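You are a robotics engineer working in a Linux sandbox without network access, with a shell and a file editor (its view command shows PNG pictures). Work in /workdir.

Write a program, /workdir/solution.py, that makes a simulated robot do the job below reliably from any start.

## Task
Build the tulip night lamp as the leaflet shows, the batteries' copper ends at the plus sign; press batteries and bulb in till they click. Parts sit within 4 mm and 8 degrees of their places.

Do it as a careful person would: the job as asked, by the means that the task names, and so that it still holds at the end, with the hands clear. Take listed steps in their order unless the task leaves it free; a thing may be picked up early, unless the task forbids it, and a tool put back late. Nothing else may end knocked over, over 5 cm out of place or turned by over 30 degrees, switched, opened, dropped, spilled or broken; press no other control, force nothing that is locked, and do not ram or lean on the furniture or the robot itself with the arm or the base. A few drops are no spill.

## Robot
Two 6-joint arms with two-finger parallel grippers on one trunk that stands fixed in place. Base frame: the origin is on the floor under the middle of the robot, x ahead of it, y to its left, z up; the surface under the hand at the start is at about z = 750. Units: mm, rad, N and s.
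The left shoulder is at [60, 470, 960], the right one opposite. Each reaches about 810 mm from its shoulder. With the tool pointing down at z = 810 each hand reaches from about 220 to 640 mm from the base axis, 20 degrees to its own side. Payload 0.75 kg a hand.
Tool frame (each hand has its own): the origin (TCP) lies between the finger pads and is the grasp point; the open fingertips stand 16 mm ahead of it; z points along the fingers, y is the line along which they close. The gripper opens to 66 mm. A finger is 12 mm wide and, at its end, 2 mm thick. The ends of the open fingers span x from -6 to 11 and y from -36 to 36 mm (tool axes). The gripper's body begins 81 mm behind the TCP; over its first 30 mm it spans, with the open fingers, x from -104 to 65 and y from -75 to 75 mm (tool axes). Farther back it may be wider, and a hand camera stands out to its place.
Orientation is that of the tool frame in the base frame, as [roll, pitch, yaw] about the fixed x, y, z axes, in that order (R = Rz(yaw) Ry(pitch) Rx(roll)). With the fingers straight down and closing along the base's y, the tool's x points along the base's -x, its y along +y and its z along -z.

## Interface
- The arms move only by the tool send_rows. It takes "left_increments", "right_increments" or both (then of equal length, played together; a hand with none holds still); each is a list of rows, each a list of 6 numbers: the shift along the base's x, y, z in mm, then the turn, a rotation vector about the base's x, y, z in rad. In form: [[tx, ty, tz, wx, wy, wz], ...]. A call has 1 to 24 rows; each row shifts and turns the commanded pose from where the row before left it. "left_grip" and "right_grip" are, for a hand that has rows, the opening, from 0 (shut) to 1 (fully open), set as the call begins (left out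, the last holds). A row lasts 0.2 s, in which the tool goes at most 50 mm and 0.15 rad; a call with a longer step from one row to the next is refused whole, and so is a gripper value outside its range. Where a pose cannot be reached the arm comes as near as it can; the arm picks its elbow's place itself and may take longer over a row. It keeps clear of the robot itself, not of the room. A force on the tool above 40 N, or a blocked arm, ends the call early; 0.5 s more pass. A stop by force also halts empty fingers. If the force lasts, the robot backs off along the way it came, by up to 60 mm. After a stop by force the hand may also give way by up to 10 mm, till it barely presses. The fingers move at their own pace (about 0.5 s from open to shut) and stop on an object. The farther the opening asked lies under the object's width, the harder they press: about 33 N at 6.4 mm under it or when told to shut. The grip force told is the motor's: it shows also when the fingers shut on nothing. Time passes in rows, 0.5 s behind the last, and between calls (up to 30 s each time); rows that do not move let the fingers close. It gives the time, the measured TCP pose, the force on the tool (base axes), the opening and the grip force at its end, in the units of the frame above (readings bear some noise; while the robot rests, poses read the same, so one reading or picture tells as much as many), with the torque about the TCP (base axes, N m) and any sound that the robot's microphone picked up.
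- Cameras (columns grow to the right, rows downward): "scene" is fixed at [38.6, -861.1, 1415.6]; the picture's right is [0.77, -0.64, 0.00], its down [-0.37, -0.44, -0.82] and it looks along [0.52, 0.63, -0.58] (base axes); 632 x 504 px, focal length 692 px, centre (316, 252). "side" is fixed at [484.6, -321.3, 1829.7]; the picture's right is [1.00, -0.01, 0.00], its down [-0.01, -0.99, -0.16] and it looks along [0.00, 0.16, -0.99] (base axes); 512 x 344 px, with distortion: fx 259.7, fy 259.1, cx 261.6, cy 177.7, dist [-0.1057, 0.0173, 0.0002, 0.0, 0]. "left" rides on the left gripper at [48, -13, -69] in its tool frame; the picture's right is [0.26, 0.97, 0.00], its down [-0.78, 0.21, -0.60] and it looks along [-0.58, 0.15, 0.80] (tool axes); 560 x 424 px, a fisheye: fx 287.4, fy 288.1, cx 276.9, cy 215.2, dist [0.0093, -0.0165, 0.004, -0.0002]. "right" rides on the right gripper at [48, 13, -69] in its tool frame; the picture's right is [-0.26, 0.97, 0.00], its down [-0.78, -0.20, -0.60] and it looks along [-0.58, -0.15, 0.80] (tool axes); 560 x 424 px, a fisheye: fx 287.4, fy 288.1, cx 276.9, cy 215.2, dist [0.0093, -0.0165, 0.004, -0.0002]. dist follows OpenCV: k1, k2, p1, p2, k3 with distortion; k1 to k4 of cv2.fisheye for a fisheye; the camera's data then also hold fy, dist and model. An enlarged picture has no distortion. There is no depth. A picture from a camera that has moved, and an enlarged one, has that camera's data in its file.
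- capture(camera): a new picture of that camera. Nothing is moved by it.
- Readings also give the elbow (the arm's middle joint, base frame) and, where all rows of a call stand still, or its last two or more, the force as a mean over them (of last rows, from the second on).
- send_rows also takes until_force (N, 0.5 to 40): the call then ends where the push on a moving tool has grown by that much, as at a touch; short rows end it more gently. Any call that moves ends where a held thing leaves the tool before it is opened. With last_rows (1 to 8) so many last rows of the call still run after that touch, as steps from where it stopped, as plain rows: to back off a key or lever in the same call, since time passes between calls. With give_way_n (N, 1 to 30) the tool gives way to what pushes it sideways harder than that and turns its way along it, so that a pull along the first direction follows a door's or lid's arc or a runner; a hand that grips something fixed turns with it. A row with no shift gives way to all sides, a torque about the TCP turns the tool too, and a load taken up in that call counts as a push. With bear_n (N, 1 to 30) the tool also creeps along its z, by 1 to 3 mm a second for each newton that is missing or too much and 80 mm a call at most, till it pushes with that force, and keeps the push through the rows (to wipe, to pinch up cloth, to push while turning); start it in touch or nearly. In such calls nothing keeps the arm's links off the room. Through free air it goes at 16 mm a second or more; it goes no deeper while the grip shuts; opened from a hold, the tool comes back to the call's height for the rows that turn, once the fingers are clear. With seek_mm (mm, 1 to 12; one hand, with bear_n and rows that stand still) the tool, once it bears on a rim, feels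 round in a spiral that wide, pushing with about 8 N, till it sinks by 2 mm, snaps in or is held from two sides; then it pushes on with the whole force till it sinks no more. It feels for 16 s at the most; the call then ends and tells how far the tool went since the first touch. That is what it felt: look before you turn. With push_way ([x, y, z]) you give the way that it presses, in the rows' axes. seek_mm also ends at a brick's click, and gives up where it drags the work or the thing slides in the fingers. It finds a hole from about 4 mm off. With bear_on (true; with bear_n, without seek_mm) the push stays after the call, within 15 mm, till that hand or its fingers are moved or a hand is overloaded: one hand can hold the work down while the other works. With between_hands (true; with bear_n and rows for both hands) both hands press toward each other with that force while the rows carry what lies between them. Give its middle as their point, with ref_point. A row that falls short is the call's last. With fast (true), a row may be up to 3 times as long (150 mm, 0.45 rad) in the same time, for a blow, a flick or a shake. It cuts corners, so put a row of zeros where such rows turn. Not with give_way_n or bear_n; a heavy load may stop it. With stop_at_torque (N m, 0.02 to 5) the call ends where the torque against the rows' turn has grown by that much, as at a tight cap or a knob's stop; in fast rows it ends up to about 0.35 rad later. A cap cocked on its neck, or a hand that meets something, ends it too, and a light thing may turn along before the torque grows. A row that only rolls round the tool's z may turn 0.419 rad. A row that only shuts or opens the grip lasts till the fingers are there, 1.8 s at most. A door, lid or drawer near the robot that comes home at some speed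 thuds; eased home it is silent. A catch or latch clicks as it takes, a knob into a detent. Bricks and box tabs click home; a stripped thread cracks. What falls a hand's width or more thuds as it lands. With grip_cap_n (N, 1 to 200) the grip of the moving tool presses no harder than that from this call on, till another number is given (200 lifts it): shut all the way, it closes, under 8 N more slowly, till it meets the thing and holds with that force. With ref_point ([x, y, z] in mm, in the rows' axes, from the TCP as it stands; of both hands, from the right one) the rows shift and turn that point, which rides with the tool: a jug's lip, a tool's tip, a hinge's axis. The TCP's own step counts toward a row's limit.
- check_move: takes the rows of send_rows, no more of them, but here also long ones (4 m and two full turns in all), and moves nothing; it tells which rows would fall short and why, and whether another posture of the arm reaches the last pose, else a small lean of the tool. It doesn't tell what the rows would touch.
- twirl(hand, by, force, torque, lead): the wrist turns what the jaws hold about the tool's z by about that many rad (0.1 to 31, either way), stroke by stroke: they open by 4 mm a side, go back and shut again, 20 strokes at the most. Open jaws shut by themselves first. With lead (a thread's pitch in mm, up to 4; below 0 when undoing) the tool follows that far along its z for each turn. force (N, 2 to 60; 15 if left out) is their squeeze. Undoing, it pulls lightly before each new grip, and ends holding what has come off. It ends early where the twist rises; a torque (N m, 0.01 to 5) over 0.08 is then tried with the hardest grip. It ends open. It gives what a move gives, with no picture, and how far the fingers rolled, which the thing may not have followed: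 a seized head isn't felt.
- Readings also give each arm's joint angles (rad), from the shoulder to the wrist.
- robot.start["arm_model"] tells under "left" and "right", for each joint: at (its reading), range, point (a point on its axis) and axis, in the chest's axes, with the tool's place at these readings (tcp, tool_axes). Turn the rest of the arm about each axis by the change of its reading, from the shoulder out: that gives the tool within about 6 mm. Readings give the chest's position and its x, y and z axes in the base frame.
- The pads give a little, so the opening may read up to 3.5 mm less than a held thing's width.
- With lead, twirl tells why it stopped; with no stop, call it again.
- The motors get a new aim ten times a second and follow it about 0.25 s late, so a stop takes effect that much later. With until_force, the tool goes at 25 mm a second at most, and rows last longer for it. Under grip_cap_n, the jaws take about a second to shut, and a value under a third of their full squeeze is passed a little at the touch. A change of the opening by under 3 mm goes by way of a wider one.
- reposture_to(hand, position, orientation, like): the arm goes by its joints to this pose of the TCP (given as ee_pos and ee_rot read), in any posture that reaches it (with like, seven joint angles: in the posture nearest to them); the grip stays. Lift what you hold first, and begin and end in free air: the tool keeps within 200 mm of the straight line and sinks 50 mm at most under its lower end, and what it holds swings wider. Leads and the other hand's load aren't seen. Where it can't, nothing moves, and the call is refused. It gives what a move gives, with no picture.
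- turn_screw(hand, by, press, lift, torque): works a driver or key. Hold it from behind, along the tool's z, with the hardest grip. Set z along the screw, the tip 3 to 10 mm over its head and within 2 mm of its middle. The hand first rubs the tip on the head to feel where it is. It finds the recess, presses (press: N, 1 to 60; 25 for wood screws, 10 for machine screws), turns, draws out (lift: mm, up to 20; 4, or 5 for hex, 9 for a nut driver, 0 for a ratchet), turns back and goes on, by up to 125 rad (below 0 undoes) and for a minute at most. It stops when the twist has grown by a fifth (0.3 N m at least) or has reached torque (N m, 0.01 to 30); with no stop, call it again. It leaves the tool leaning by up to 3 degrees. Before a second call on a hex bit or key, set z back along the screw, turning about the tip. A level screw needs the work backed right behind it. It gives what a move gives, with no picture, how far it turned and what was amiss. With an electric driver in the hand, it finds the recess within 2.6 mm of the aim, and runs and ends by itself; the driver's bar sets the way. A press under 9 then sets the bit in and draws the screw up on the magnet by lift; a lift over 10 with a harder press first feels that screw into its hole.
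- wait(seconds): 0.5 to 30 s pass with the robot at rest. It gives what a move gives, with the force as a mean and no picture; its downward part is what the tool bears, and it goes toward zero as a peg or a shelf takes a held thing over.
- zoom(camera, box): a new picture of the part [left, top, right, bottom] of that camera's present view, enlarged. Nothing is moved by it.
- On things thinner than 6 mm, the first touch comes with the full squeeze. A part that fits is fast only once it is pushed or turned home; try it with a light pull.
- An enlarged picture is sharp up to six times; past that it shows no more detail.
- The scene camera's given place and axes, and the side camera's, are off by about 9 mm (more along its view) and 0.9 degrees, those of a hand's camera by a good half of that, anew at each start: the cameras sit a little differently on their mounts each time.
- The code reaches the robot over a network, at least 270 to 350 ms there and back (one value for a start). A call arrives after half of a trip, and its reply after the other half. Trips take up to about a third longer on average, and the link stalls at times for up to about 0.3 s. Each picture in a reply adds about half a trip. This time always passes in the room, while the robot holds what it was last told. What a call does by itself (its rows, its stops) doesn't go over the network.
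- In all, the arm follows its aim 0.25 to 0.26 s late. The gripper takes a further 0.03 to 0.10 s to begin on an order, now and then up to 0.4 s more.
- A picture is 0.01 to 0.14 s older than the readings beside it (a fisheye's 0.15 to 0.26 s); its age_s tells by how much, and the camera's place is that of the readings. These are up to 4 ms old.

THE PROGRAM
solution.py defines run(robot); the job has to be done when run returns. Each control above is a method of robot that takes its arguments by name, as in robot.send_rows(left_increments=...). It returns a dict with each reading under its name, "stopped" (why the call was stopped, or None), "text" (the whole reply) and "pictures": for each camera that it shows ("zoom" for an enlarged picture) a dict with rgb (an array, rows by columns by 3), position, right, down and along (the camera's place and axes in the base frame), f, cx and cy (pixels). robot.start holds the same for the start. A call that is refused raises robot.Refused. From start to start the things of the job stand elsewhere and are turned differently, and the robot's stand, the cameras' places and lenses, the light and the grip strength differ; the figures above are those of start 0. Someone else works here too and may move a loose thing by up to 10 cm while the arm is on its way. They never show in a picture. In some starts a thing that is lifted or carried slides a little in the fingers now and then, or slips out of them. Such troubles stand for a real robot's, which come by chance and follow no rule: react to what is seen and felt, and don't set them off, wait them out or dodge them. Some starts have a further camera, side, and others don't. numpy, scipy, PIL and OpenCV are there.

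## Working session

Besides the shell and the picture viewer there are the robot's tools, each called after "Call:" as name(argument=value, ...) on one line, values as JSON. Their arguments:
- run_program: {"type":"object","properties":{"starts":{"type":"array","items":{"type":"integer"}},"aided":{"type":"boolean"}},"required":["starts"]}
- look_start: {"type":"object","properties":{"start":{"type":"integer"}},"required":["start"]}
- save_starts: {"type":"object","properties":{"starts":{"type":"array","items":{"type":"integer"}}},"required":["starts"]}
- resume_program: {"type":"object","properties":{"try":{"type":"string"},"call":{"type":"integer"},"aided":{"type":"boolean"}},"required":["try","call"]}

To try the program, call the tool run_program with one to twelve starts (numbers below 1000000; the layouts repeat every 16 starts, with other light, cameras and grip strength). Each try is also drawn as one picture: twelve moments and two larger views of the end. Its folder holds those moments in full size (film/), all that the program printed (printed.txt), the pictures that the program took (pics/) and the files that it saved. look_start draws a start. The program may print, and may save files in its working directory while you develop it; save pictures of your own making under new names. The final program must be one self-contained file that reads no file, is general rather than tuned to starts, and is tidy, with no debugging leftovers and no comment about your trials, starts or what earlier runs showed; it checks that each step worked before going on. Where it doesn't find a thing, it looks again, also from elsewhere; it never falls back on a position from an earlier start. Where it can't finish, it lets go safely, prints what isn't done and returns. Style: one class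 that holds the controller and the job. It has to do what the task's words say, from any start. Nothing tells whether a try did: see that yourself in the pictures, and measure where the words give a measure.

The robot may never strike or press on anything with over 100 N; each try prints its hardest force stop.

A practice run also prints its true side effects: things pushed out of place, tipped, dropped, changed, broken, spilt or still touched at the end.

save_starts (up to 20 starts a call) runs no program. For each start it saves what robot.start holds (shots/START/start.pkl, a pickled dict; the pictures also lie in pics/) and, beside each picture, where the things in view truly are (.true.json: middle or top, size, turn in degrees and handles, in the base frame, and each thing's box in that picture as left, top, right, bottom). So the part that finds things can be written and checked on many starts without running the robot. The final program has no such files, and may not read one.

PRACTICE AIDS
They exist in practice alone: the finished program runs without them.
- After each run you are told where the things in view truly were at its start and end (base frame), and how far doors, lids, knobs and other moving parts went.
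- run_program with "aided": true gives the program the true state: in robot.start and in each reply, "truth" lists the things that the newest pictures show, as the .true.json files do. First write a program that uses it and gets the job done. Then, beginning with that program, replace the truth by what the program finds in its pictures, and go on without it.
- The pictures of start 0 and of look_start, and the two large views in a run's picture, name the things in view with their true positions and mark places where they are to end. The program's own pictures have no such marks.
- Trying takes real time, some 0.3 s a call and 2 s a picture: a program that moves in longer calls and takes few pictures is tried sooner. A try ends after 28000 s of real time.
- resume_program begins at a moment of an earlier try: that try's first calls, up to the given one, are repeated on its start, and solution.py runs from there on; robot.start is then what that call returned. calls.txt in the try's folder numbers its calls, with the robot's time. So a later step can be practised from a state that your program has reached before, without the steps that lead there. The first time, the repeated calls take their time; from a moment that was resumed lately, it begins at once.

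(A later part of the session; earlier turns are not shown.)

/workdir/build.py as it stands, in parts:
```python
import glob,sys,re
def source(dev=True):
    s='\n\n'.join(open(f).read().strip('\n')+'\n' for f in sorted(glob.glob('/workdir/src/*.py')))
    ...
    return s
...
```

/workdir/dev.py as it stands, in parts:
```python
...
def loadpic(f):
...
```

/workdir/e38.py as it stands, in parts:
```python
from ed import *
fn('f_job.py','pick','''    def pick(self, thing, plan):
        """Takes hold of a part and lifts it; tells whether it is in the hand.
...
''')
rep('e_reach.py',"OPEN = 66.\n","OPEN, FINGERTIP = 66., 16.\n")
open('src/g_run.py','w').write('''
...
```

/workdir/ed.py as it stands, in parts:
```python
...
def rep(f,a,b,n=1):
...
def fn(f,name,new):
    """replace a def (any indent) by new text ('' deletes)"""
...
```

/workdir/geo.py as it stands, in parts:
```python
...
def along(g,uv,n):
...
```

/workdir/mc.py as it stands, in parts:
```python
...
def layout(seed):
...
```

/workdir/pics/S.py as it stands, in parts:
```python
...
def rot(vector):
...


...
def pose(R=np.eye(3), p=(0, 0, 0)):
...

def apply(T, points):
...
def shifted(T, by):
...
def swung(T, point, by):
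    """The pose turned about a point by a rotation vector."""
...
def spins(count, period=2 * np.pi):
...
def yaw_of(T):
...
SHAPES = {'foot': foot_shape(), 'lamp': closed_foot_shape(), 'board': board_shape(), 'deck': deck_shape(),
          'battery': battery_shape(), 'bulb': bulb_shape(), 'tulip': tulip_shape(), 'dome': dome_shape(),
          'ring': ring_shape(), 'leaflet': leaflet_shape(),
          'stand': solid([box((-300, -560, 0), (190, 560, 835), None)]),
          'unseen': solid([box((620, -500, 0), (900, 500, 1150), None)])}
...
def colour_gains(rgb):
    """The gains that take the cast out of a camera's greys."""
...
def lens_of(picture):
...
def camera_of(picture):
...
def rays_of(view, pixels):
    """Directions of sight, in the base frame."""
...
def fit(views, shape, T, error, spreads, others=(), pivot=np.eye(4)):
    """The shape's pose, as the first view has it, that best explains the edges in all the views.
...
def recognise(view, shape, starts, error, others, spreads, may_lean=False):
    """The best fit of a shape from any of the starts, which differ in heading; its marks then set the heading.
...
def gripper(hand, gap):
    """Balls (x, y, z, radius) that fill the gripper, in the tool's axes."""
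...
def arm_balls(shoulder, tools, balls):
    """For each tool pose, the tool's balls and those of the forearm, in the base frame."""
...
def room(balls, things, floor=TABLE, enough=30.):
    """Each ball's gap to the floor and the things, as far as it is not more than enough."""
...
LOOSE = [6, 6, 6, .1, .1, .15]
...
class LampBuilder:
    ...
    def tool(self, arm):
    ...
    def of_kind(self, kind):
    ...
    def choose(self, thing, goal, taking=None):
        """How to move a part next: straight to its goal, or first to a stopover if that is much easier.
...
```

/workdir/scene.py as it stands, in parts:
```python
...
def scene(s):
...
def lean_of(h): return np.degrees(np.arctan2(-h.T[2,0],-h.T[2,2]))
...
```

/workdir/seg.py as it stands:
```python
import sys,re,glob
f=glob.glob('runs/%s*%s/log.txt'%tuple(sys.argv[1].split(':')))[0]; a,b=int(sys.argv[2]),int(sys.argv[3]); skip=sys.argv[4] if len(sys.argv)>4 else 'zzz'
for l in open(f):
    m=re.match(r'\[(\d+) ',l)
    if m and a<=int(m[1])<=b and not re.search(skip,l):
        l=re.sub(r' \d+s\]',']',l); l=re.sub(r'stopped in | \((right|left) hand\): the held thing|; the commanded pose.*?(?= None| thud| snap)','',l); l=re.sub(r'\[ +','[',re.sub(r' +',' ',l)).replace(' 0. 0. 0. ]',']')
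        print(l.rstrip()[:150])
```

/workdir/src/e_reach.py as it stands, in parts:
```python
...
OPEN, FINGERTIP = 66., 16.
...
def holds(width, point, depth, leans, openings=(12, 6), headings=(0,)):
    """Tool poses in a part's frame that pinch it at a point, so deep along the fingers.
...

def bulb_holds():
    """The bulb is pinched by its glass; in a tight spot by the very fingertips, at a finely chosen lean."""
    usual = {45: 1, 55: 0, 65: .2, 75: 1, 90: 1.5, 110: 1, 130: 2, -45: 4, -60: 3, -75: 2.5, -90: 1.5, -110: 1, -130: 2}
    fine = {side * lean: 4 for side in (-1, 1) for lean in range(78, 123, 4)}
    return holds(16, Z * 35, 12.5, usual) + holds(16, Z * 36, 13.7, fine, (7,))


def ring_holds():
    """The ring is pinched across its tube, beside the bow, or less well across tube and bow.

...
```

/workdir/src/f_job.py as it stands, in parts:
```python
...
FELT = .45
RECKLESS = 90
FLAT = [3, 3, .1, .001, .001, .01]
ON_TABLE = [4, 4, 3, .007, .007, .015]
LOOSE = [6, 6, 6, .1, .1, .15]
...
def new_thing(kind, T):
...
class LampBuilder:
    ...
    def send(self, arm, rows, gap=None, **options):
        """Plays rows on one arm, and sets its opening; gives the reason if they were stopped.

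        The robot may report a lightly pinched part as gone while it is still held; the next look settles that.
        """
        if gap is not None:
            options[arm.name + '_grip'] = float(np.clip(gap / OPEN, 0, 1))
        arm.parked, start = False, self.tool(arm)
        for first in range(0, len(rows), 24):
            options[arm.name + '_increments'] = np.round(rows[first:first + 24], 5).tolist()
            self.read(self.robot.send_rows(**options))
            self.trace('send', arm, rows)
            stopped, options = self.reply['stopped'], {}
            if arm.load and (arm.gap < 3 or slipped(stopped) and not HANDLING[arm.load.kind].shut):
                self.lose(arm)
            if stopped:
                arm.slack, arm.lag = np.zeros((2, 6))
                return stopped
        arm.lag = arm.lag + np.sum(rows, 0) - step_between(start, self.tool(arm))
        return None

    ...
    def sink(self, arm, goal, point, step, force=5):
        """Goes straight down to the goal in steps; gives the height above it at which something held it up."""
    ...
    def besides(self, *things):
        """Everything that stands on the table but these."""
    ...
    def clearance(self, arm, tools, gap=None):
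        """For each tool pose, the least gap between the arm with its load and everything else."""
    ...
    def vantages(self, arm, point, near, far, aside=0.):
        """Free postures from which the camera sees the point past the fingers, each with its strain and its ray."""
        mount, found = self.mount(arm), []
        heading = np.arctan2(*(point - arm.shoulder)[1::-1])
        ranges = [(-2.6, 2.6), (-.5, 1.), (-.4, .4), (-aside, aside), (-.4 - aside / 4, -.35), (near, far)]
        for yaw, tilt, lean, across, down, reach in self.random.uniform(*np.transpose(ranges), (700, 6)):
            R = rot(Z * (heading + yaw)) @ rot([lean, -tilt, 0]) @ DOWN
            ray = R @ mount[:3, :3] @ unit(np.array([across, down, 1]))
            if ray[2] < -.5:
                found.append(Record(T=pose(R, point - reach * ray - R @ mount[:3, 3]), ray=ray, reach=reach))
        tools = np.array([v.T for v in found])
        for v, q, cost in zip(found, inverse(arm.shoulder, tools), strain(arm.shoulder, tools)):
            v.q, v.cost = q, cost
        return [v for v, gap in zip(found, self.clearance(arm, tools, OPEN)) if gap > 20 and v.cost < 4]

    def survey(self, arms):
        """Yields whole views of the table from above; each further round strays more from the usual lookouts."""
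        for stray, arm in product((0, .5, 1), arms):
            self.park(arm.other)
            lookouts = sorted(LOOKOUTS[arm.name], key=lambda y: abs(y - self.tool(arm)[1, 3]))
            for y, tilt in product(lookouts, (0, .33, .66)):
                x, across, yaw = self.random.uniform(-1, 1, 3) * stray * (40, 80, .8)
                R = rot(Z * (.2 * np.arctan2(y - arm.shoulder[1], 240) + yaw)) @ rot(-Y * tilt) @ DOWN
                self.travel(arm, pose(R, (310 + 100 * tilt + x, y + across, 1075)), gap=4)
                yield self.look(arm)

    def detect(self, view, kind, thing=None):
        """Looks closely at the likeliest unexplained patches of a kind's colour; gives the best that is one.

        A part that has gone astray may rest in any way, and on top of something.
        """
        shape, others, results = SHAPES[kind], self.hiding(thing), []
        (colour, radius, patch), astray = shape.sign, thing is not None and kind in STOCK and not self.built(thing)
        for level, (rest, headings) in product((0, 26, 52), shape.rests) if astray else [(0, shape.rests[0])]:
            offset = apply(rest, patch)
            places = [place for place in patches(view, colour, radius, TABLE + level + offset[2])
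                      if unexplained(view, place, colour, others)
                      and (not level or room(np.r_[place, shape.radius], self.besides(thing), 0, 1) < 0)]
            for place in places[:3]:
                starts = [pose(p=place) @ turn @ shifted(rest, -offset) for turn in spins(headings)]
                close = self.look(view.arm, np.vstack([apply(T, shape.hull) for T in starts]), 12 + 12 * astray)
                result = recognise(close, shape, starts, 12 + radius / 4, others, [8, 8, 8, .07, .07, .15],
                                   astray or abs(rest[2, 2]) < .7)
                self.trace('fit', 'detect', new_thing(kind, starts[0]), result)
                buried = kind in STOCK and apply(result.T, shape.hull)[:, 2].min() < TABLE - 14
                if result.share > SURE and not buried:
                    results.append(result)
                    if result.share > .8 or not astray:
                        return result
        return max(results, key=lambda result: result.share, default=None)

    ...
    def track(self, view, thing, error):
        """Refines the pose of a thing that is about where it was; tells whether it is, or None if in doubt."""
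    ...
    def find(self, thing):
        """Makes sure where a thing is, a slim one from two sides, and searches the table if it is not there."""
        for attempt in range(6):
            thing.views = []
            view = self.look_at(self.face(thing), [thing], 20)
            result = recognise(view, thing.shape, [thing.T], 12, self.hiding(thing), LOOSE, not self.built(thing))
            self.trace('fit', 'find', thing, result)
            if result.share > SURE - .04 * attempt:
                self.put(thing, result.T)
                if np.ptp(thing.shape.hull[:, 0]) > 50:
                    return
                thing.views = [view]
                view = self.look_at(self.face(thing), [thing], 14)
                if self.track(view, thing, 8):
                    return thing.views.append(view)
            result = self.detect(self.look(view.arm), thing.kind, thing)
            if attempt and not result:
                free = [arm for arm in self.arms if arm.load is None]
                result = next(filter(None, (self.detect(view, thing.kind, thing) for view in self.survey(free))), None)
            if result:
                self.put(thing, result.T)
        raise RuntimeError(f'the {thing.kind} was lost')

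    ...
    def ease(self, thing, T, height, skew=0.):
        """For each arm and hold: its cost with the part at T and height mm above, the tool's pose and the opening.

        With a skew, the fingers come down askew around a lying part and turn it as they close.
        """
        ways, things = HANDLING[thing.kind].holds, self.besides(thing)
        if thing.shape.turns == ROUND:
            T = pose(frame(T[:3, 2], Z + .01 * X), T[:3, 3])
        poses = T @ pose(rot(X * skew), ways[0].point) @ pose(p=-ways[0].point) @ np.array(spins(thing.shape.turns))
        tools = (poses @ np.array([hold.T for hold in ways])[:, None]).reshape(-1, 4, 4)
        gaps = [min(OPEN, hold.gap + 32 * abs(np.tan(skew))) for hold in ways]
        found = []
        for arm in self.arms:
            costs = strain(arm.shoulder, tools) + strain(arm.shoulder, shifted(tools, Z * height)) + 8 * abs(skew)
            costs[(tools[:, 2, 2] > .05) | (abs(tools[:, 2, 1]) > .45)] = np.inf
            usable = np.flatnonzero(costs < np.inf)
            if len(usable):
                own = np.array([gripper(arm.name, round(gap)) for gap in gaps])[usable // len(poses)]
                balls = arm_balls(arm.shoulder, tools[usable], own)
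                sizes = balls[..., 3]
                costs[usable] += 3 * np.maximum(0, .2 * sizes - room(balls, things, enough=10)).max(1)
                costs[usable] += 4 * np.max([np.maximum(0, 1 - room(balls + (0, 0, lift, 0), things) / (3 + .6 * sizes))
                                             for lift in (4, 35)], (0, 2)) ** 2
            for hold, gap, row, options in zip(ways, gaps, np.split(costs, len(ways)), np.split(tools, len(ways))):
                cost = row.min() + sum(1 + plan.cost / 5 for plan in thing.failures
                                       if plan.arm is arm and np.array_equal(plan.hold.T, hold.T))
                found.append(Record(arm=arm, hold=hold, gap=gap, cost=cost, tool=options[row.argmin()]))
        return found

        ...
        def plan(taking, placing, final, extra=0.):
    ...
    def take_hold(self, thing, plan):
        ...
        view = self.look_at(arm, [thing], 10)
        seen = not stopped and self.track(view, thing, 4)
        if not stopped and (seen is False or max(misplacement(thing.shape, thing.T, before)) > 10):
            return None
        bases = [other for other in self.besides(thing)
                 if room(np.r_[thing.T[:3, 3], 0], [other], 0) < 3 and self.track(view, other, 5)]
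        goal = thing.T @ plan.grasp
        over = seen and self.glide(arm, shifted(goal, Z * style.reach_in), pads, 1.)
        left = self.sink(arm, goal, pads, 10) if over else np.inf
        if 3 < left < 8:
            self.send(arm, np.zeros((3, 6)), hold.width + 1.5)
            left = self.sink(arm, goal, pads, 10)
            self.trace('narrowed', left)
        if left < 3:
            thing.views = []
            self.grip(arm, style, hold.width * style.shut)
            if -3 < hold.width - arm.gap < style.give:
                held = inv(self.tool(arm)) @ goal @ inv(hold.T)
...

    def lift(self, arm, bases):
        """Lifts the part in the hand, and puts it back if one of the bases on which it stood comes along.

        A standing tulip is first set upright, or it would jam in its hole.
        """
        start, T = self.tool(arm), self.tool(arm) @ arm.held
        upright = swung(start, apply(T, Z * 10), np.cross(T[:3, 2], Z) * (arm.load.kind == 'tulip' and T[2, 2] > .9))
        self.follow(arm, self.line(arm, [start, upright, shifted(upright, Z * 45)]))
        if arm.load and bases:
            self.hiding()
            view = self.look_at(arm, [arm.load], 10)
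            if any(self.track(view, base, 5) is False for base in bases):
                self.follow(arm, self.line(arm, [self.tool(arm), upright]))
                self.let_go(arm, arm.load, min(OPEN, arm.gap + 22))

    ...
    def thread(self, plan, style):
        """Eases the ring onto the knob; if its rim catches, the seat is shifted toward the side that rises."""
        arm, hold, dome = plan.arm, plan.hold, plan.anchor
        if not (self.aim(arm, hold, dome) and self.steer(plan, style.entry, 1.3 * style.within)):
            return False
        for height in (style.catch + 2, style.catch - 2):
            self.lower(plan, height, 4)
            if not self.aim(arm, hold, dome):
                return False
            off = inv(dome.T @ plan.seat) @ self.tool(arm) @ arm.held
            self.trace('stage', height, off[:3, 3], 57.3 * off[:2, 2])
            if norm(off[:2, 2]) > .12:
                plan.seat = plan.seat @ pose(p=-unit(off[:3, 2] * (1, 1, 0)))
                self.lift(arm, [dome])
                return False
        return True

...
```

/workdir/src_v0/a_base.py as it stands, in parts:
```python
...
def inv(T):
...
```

```bash
cd /workdir; python3 r2.py 036; awk '/=== install bulb/{f=1} f' runs/036_start181/log.txt | cut -c1-170 | head -50
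```

```text
181 BATT@85 |l105/6* UNFOLD UNFOLD UNFOLD BLOCKED P s4/0 |r90/0 UNFOLD P BATT@151 |r-90/0 P DECK@184 |r12/0 P BULB@211 |l-90/8* P |r75/2 P TULI@282 |r40/1 P TULI@320 |r25/0 P chk(N 0 0) TULI@369 |r25/0 P chk(N 0 0) DOME@411 |r22/0 P RING@451 |r-0/0 ! P X PUSH0.67
[211 422s] === install bulb
[214 430s] fit find bulb 0.90 moved [ 1.2  1.   2.6 -0.1 -0.8 -0. ] vs [ 4.9 -2.4  0.6]
[216 434s] fit track bulb 0.91 moved [-0.1 -0.7  0.7 -0.   0.8  0.6] vs [ 4.8 -2.8  1. ]
[216 434s] plan bulb [258.4 159.3 763.8] left cost 8.9 via [337.8  33.  763.2] lean -90 gap 28
[217 443s]     mv r [  39.9 -569.5  222.7  -15.9   25.3   23.2] -> [ 293.2 -428.2 1089.9] F [4.8 2.  2.3] gap 66.1 g0.1
[218 445s]     mv r [  39.9 -569.5  222.7  -15.9   25.3   23.2] -> [ 286.2 -431.8 1089.6] F [5.3 1.1 2.2] gap 66.1 g0.1
[219 450s]     mv l [  -7.8 -268.6 -289.9    4.6  -19.3 -181.8] -> [287.  158.9 889.8] F [0.8 0.7 2.5] gap 27.5 g0.0
[220 453s]     mv l [  -7.8 -268.6 -289.9    4.6  -19.3 -181.8] -> [286.7 159.3 804.2] F [ 0.2 -1.2  2.6] gap 27.5 g0.0
[221 453s] fit track bulb 0.89 moved [-0.5 -2.5  0.4 -0.   0.1  0. ] vs [ 4.3 -5.3  1.3]
[221 453s] fit track board 0.00 moved [0. 0. 0. 0. 0. 0.] vs [ 3.7 -3.8  0. ]
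[222 456s]     mv l [ 1.2 -4.3 -1.7  2.7  0.2 -1.5] -> [287.4 154.9 802.8] F [ 0.9 -1.   2.4] gap 27.5 g0.0
[223 458s]     mv l [ 1.3  1.7 -6.1  0.   0.   0. ] -> [288.  156.7 795.7] F [-0.5 -1.3  2.1] gap 27.5 g0.2
[224 459s]     mv l [ 1.   0.8 -2.2  0.   0.   0. ] -> [288.4 156.9 794.6] F [ 0.  -0.8  2.3] gap 27.5 g0.0
[225 460s]     mv l [ 0.7  0.6 -7.6  0.   0.   0. ] -> [290.4 159.  786.2] F [ 1.1 -2.5  2.8] gap 27.5 g0.0
[226 462s]     mv l [-1.3 -1.5 -6.7  0.   0.   0. ] -> [290.  158.4 780.3] F [-0.7 -1.1  3.7] gap 27.5 g0.1
[227 463s]     mv l [-0.2 -0.2 -0.8  0.   0.   0. ] -> [288.7 158.9 778.2] F [0.3 1.5 1.6] gap 27.5 g0.1
[228 465s]     mv l [0. 0. 0. 0. 0. 0.] -> [288.5 159.  778. ] F [-1.   1.1  4.8] gap 14.6 g32.9
[229 468s]     mv l [ 5.3 -5.8 57.5 -1.3 -1.2 -0.1] -> [288.6 157.2 820.6] F [ 0.   1.4 -3.8] gap 14.6 g32.9
[230 468s] fit held bulb 0.90 moved [ 0.2 -1.2  0.6 -0.1 -1.5  0.8] vs [ 4.6 -4.2  1.9]
[230 468s] picked True
[231 474s]     mv l [  11.3 -122.7  -28.4   11.9   23.9  181.6] -> [302.4  73.5 893.8] F [-3.   5.3  0.6] gap 14.6 g32.9
[232 479s]     mv l [  11.3 -122.7  -28.4   11.9   23.9  181.6] -> [302.6  26.9 805.1] F [ 0.6 -0.9  2.1] gap 14.6 g32.8
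[233 479s] fit held bulb 0.81 moved [ 0.6  0.  -0.8 -0.  -1.6 -0.3] vs [ 4.1 -3.3  0.7]
[234 483s]     mv l [ 3.8  3.9 -1.3  1.8 -0.1  0.9] -> [304.6  30.9 803. ] F [ 1.1 -1.4  1.7] gap 14.6 g33.3
[235 484s]     mv l [ 2.2  0.7 -7.6  0.   0.   0. ] -> [307.1  32.3 795.4] F [ 1.1 -1.7  1.4] gap 14.6 g32.6
[236 485s]     mv l [-0.2 -0.6 -4.9  0.   0.   0. ] -> [307.3  32.4 790.3] F [ 0.3 -1.1  1.8] gap 14.6 g32.7
[237 486s]     mv l [-0.4 -0.7 -4.9  0.   0.   0. ] -> [307.   33.  782.6] F [-0.8  0.5  1.9] gap 14.6 g32.9
[238 488s]     mv l [-0.1 -0.9 -3.5  0.   0.   0. ] -> [307.4  32.7 780.6] F [-0.6  1.5  1.2] gap 14.6 g33.0
[239 489s]     mv l [-0.5 -1.1 -5.   0.   0.   0. ] -> [307.   32.9 777.8] F [-3.   6.6  5. ] gap 14.6 g32.9
[240 490s]     mv l [-0.1 -0.5 -2.1  0.   0.   0. ] -> [307.3  32.4 777.5] F [-3.7  7.7  7.6] gap 14.6 g32.6
[241 491s]     mv l [-0.4 -0.5 -1.9  0.   0.   0. ] -> [307.6  31.4 777.6] F [-4.1  7.8 10.5] gap 14.6 g33.3
[241 491s] sunk -0.03
[242 493s]     mv l [ 2.2  3.4  4.4 -0.  -0.1  0.1] -> [307.7  31.  777.6] F [ 0.6 -1.9  6.5] gap 14.6 g33.0
[243 493s] fit held bulb 0.85 moved [ 0.1  0.1  0.   0.  -0.5  0. ] vs [ 4.2 -2.7 -0.1]
[243 493s] seated True 1.19 0.56 False
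[244 496s]     mv l [0. 0. 0. 0. 0. 0.] -> [307.8  30.9 777.4] F [ 1.4 -3.6  0.2] gap 28.2 g0.0
[245 498s]     mv l [ 4.  -6.7 58.1 -1.7 -1.1  0.3] -> [307.5  30.9 812.4] F [ 0.2 -1.1 -3.5] gap 28.2 g0.0
[245 498s] placed True
[247 501s] fit find bulb 0.89 moved [ 0.   1.2  0.  -0.1  0.  -1.6] vs [ 4.2 -2.9 -0. ]
[250 512s] fit track bulb 0.88 moved [ 0.3 -1.7  0.7  0.   0.2  0.1] vs [ 4.6 -4.6  0.8]
[250 512s] plan bulb [339.1  31.9 763.9] right cost 2.9 final lean 75 gap 28
[251 519s]     mv l [-23.4 377.3 242.4  15.   28.3 149. ] -> [ 322.1  384.1 1062.1] F [ 4.8 -1.7  1. ] gap 65.4 g0.1
[252 521s]     mv l [-23.4 377.3 242.4  15.   28.3 149. ] -> [ 292.1  427.6 1079.8] F [4.9 0.3 1.3] gap 65.4 g0.1
[253 527s]     mv r [  21.7  462.5 -293.6  -10.    -3.6  180.4] -> [362.9 -37.5 929.7] F [-4.1 -7.4 -0.5] gap 28.2 g0.1
[254 530s]     mv r [  21.7  462.5 -293.6  -10.    -3.6  180.4] -> [311.4  31.1 797.3] F [1.3 2.6 2.7] gap 28.2 g0.1
[255 530s] fit track bulb 0.90 moved [-0.5  1.7  0.2 -0.   0.  -0. ] vs [ 4.  -2.8  1. ]
[256 534s]     mv r [-10.    3.1   4.9   5.9   0.2  -0.6] -> [300.7  34.1 800.9] F [1.8 2.1 1.9] gap 28.2 g0.1
[257 535s]     mv r [-1.   0.3 -5.6  0.   0.   0. ] -> [299.5  34.7 795.8] F [2.4 1.9 2.3] gap 28.2 g0.0
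[258 537s]     mv r [-0.5 -0.1 -8.4  0.   0.   0. ] -> [299.6  34.8 787.8] F [2.  2.9 2.9] gap 28.2 g0.0
[259 538s]     mv r [-0.5 -0.2 -8.9  0.   0.   0. ] -> [298.8  35.2 779.7] F [1.2 2.  2.2] gap 28.2 g0.1
```

```bash
cd /workdir; cat > c2.py <<'EOF'
from scene import *
b=scene(5); P='runs/035_start181/pics/'
def view(f):
    p=loadpic(P+f); return Record(lens=lens_of(p),T=camera_of(p),tints={},tone=cv2.GaussianBlur(p['rgb']*colour_gains(loadpic(P+'000_right.png')['rgb']),(0,0),.6),mask=np.zeros(p['rgb'].shape[:2],np.float32),arm=0)
v=view('255_zoom.png'); r=recognise(view('254_right.png'),SHAPES['board'],[b.board.T],40,[],[30,30,30,.1,.1,.1]); print(r.share,r.T[:3,3])
r=fit([v],SHAPES['board'],r.T,6,[9,9,9,.05,.05,.05]); print(r.share); B=r.T
d=rays_of(v,[305,200]); n=B[:3,2]; p=v.T[:3,3]+d*((apply(B,Z*16)-v.T[:3,3])@n)/(d@n)
sh=SHAPES['bulb']; rest=sh.rests[0][0]; q=recognise(v,sh,[pose(B[:3,:3],p)@t@shifted(rest,-apply(rest,Z*28)) for t in spins(24)],10,[],LOOSE); print(q.share)
L=inv(B)@q.T; print('glass',apply(L,Z*35),'axis',L[:3,2])
L[2,3]+=16-apply(L,Z*35)[2]
t=b.of_kind('bulb')[0]; b.things=[x for x in b.things if x.kind!='battery']
for dy in (0,2,-2):
    t.T=b.board.T@shifted(L,Y*dy); p=b.choose(t,b.foot.T@pose(p=Z*40)); tool=t.T@p.grasp
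    bl=arm_balls(p.arm.shoulder,tool[None],gripper(p.arm.name,round(p.gap)))[0]
    print(p.arm.name,'cost %.1f'%p.cost,p.final,'lean',lean_of(p.hold),'gap',p.gap,'skew',np.degrees(np.arcsin(p.grasp[2,1])),[(x.kind,room(bl,[x],0).min().round(1)) for x in b.things if room(bl,[x],0).min()<5])
EOF
python3 c2.py; python3 seg.py 036:181 88 100 | cut -c1-200; awk '/=== install ring/{f=1} f' runs/036_start181/log.txt | grep -E "plan|stage|sunk|seated|picked|placed|  !|fit (held|slid|find|track)|lost" | cut -c1-130 | sed -n 7,32p
```

```text
0.8625 [303.05  70.27 750.12]
0.7846153846153846
0.6909090909090909
glass [-29.51  18.13  14.12] axis [0.96 0.27 0.04]
left cost 36.1 False lean 110.0 gap 22.0 skew -2.074600669510309e-12 [('tulip', -1.1), ('bulb', 2.3), ('board', -3.8)]
left cost 41.4 False lean 94.0 gap 66.0 skew -52.25322900065533 [('tulip', -0.4), ('tulip', 1.7), ('board', -5.2)]
left cost 25.8 False lean 110.0 gap 23.0 skew -2.074600669510309e-12 [('tulip', 0.3), ('bulb', 2.7), ('board', -2.0)]
[90] fit track battery 0.92 moved [0.6 1.6 0.4 -2.8 0.4 1.2] vs [4.1 -1.8 -0.4]
[90] plan battery [416.7 67.3 761.5] left cost 6.5 via [285.6 -99.6 757. ] lean 105 gap 26
[91] unfolded [0.9 1.2 0. 0.3 1.9 -2. ] [0.9 0.7 1. 0.3 1.4 -2.1]
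[92] unfolded [0.9 1.2 0. 0.3 1.9 -2. ] [0.9 0.7 1. 0.3 1.4 -2.1]
[93] unfolded [0.9 1.2 0. 0.3 2. -2. ] [0.9 0.7 1. 0.3 1.5 -2.1]
[94] ! right row 24 (right hand): the arm was blocked None F [4. 1.4 4.2]
[94] mv r [-99.3 -426.3 158.6 -17.8 -3.3 -168.5] -> [526.6 -344.5 1161.1] F [4. 1.4 4.2] gap 66.0 g0.1
[95] mv l [121.1 -365.1 -294.5 11.7 0.5 7.4] -> [409.2 65.1 785.5] F [0.6 -1.3 1.7] gap 25.9 g0.1
[96] fit track battery 0.85 moved [-0.8 -1.8 0.4 -1.3 0. 0.4] vs [3.3 -3.6 0. ]
[97] mv l [7.4 -3.2 11.6 -2. -3. -0.7] -> [416.4 62.1 795.1] F [1.5 -1.2 2.1] gap 25.9 g0.1
[98] mv l [1.1 1.2 -4.2] -> [418.2 63. 792.2] F [0.5 -1. 2.1] gap 25.9 g0.1
[99] mv l [-0.2 0.9 -9.2] -> [417.8 64.4 783.7] F [0.8 -1.4 1.9] gap 25.9 g0.0
[100] mv l [0.2 -0.5 -9.8] -> [417.1 65.4 771.8] F [-2.3 3. 2.7] gap 25.9 g0.0
[465 918s] picked True
[468 928s] fit track dome 0.88 moved [-0.4 -0.2 -0.4  0.   0.1  0. ] vs [ 0.8 -5.7 -0.3]
[468 928s] fit held ring 0.89 moved [-0.   0.1  0.4  0.1  0.2  0.1] vs [ 0.8 -5.8  1.5]
[470 931s] fit track dome 0.79 moved [ 0.  -0.  -0.   0.   0.1  0. ] vs [ 1.  -5.7 -0.3]
[470 931s] fit held ring 0.90 moved [ 0.   0.  -0.   0.1  0.1 -0.3] vs [ 1.  -5.6  0.9]
[472 933s] fit track dome 0.86 moved [ 0.1  0.1  0.1  0.  -0.  -0. ] vs [ 1.  -5.7 -0.2]
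[472 933s] fit held ring 0.90 moved [-0.  0. -0. -0.  0.  0.] vs [ 0.4 -6.   0.7]
[477 939s] fit track dome 0.82 moved [ 0.3  0.1 -0.1  0.   0.  -0. ] vs [ 1.3 -5.6 -0.3]
[477 939s] fit held ring 0.84 moved [-0.1 -0.  -0.1 -0.3  0.2  0.4] vs [ 0.3 -5.6  1.1]
[477 939s] stage 21 [ 0.2  0.5 21.2] [-0.  -0.7]
[480 943s] fit track dome 0.81 moved [-0.2 -0.   0.   0.   0.  -0. ] vs [ 1.1 -5.6 -0.2]
[480 943s] fit held ring 0.87 moved [-0.7  0.1  2.1  2.   8.1  0.4] vs [ 0.9 -5.8  1.6]
[480 943s] stage 17 [ 0.2  0.9 19.5] [-0.4 -8.8]
[482 946s] fit track dome 0.25 moved [-0.2  0.2 -0.7 -0.  -0.   0. ] vs [ -1.1  -5.4 -45.9]
[486 954s] placed False
[488 957s] fit find ring 0.92 moved [-0.2 -0.1 -1.9 -1.2  5.2  0.7] vs [ 1.3 -5.4  1.5]
[491 966s] fit track ring 0.86 moved [-0.4 -0.5  0.1  0.2 -0.1 -0.1] vs [ 0.9 -6.   1.6]
[493 969s] fit track dome 0.91 moved [ 0.2 -0.5  0.1  0.1 -0.2 -0. ] vs [ 1.  -5.3 -0.1]
[508 993s] fit find ring 0.88 moved [-0.3 -0.1  0.8 -0.   0.8  4. ] vs [ 1.  -6.4  1.9]
[510 998s] fit track ring 0.89 moved [-0.7  0.4 -0.3  0.1 -0.2  0. ] vs [ 0.3 -6.   1.6]
```

```bash
cd /workdir; cat > e39.py <<'EOF'
from ed import *
# bounded search
rep('f_job.py','''    def survey(self, arms):
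        """Yields whole views of the table from above; each further round strays more from the usual lookouts."""
        for stray, arm in product((0, .5, 1), arms):''','''    def survey(self, arms, rounds=3):
        """Yields whole views of the table from above; each further round strays more from the usual lookouts."""
        for stray, arm in product(np.linspace(0, 1, rounds), arms):''')
rep('f_job.py',"""                free = [arm for arm in self.arms if arm.load is None]
                result = next(filter(None, (self.detect(view, thing.kind, thing) for view in self.survey(free))), None)
            if result:
""","""                views = self.survey([arm for arm in self.arms if arm.load is None], 2)
                result = next(filter(None, (self.detect(view, thing.kind, thing) for view in views)), None)
                if not result:
                    break
            if result:
""")
rep('f_job.py',"""        for level, (rest, headings) in product((0, 26, 52), shape.rests) if astray else [(0, shape.rests[0])]:
""","""        bases = [other for other in self.besides(thing) if other.kind in ('board', 'foot', 'lamp', 'deck')]
        for level, (rest, headings) in product((0, 26, 52), shape.rests) if astray else [(0, shape.rests[0])]:
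""")
rep('f_job.py',"room(np.r_[place, shape.radius], self.besides(thing), 0, 1) < 0)]","room(np.r_[place, shape.radius], bases, 0, 1) < 0)]")
# elbow
rep('f_job.py',"""        return [v for v, gap in zip(found, self.clearance(arm, tools, OPEN)) if gap > 20 and v.cost < 4]
""","""        gaps = self.clearance(arm, tools, OPEN)
        return [v for v, gap in zip(found, gaps) if gap > 20 and v.cost < 4 and v.q[2] > BENT_ELBOW]
""")
rep('f_job.py',"RECKLESS = 90\n","RECKLESS = 90\nBENT_ELBOW = .8\n")
# dome check
rep('f_job.py',"""            if any(self.track(view, base, 5) is False for base in bases):
""","""            stayed = [self.track(view, base, 5) for base in bases]
            if False in stayed or tight and not all(stayed):
""")
rep('f_job.py',"""    def lift(self, arm, bases):
        \"\"\"Lifts the part in the hand, and puts it back if one of the bases on which it stood comes along.

        A standing tulip is first set upright, or it would jam in its hole.
""","""    def lift(self, arm, bases, tight=False):
        \"\"\"Lifts the part in the hand, and puts it back if one of the bases on which it stood comes along.

        After a tight fit they must be seen to stay. A standing tulip is first set upright, or it would jam in its hole.
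""")
rep('f_job.py',"self.lift(arm, [dome])","self.lift(arm, [dome], tight=True)")
# bulb by collar or pin
fn('e_reach.py','bulb_holds','''def bulb_holds():
    """The bulb is pinched by its glass; in a tight spot with the very fingertips, or by its collar or pin."""
    usual = {45: 1, 55: 0, 65: .2, 75: 1, 90: 1.5, 110: 1, 130: 2, -45: 4, -60: 3, -75: 2.5, -90: 1.5, -110: 1, -130: 2}
    fine = {side * lean: 4 for side in (-1, 1) for lean in range(78, 123, 4)}
    steep = [side * lean for side in (-1, 1) for lean in (90, 100, 110)]
    return (holds(16, Z * 35, 12.5, usual) + holds(16, Z * 36, 13.7, fine, (7,))
            + holds(12.9, Z * 18, 13, dict.fromkeys(steep, 5), (7,))
            + holds(4.1, Z * 4, 13.3, dict.fromkeys(steep, 7), (6,)))
''')
rep('f_job.py',"arm.gap < 3 or","arm.gap < 1.5 or")
rep('f_job.py',"""        poses = T @ pose(rot(X * skew), ways[0].point) @ pose(p=-ways[0].point) @ np.array(spins(thing.shape.turns))
        tools = (poses @ np.array([hold.T for hold in ways])[:, None]).reshape(-1, 4, 4)
        gaps = [min(OPEN, hold.gap + 32 * abs(np.tan(skew))) for hold in ways]
""","""        turns, skews = np.array(spins(thing.shape.turns)), [skew * (hold.width == ways[0].width) for hold in ways]
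        tools = np.vstack([swung(T, apply(T, hold.point), T[:3, 0] * by) @ turns @ hold.T
                           for hold, by in zip(ways, skews)])
        gaps = [min(OPEN, hold.gap + 32 * abs(np.tan(by))) for hold, by in zip(ways, skews)]
""")
rep('f_job.py',"[usable // len(poses)]","[usable // len(turns)]")
rep('f_job.py',"the fingers come down askew around a lying part and turn it as they close.","the fingers come down askew around the thick of a lying part and turn it as they close.")
rep('f_job.py',"left = self.sink(arm, goal, pads, 10) if over else np.inf","left = self.sink(arm, goal, pads, 10 if plan.cost < 15 else 4) if over else np.inf")
rep('f_job.py',"""            left = self.sink(arm, goal, pads, 10)
""","""            left = self.sink(arm, goal, pads, 4)
""")
EOF
python3 e39.py; python3 lint.py; python3 c2.py; cat > c3.py <<'EOF'
from mc import *
for seed in (52,53,269,385,197,110,55):
    b=layout(seed); r=b.of_kind('ring')[0]
    print(seed,'ring',r.T[:3,3],np.degrees(yaw_of(r.T)).round(),'foot',b.foot.T[:2,3],np.degrees(yaw_of(b.foot.T)).round(),'board',b.board.T[:2,3],'dome',b.of_kind('dome')[0].T[:2,3])
    b.things=[t for t in b.things if t.kind not in('tulip','battery','bulb','deck','dome')]+[new_thing('dome',b.foot.T@pose(p=Z*34.7))]
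    for nm,T,h in (('take',r.T,41),('place',b.foot.T@pose(p=Z*177.7),52)):
        e=b.ease(r,T,h); print('   ',nm,[round(min(w.cost for w in e if w.arm is a),1) for a in b.arms])
EOF
python3 c3.py
```

```text
big fit 42
undefined run trouble
1922 lines
0.8625 [303.05  70.27 750.12]
0.7846153846153846
0.6909090909090909
glass [-29.51  18.13  14.12] axis [0.96 0.27 0.04]
left cost 11.2 False lean 100.0 gap 10.1 skew -2.074600669510309e-12 [('bulb', 1.7), ('board', 0.5)]
left cost 11.3 False lean 100.0 gap 10.1 skew -2.074600669510309e-12 [('bulb', 1.7), ('board', 0.5)]
left cost 11.2 False lean 100.0 gap 10.1 skew -2.074600669510309e-12 [('bulb', 1.7), ('board', 0.5)]
52 ring [571.53   1.87 750.  ] -80.0 foot [ 467.57 -148.42] 88.0 board [420.78 110.38] dome [ 410.46 -477.93]
    take [inf, inf]
    place [0.1, inf]
53 ring [579.21  43.85 750.  ] -178.0 foot [ 511.97 -237.05] 66.0 board [413.25  15.99] dome [ 401.07 -644.3 ]
    take [inf, inf]
    place [0.1, inf]
269 ring [608.75  15.86 750.  ] -114.0 foot [ 427.35 -194.85] -72.0 board [409.65  62.96] dome [ 591.39 -346.34]
    take [inf, inf]
    place [0.0, inf]
385 ring [563.22   9.75 750.  ] -175.0 foot [ 404.74 -165.33] -108.0 board [406.9   61.86] dome [ 420.67 -473.99]
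    take [inf, inf]
    place [0.0, inf]
197 ring [590.31 182.05 750.  ] -74.0 foot [408.13 -14.62] 30.0 board [431.98 194.27] dome [ 551.76 -227.22]
    take [inf, 0.4]
    place [0.1, 0.0]
110 ring [476.61  38.31 750.  ] -60.0 foot [345.14 -29.74] 35.0 board [378.5  190.13] dome [ 496.43 -327.38]
    take [99.7, 0.3]
    place [0.0, 0.0]
55 ring [ 476.47 -121.89  750.  ] 9.0 foot [534.93  -5.29] 24.0 board [408.73 173.81] dome [ 390.99 -354.8 ]
    take [0.1, inf]
    place [inf, 0.2]
```

```bash
cd /workdir && ls && wc -l src/*.py && python3 build.py && python3 lint.py
```

```text
__pycache__
_a.py
_e.py
a1.py
a10.py
a11.py
a12.py
a13.py
a14.py
a15.py
a16.py
a17.py
a18.py
a19.py
a2.py
a20.py
a21.py
a22.py
a23.py
a3.py
a4.py
a5.py
a6.py
a7.py
a8.py
a9.py
b1.py
b10.py
b11.py
b12.py
b13.py
b14.py
b15.py
b16.py
b17.py
b2.py
b3.py
b4.py
b5.py
b6.py
b7.py
b8.py
b9.py
bench.py
build.py
c1.py
c2.py
c3.py
c4.py
c5.py
dev.py
e1.py
e2.py
e25.py
e26.py
e28.py
e29.py
e3.py
e30.py
e31.py
e32.py
e33.py
e34.py
e35.py
e36.py
e37.py
e38.py
e39.py
e4.py
e5.py
e6.py
ed.py
fit0.py
g1.py
g2.py
g3.py
g4.py
geo.py
kin.py
l1.py
lint.py
log.txt
mc.py
mc0.txt
mont.py
moved.py
pg.py
pics
q1.py
r1.py
r2.py
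ringtest.py
runs
s75.py
scene.py
seg.py
shots
sol_035.py
solution.py
src
src_023
src_024
src_025
src_027
src_028
src_031
src_034
src_v0
start0
t1.py
t2.py
t3.py
t4.py
t5.py
t6.py
t7.py
t8.py
t9.py
tools_list.py
trace.py
v1.py
vb.py
vis0.py
x1.py
x2.py
x_drop.py
x_pinch.py
x_ring.py
x_ring2.py
x_ring3.py
x_stock.py
x_thread.py
   163 src/a_base.py
   134 src/b_solid.py
   140 src/c_parts.py
   311 src/d_vision.py
   179 src/e_reach.py
   997 src/f_job.py
    11 src/g_run.py
  1935 total
big fit 42
undefined run trouble
1922 lines
```

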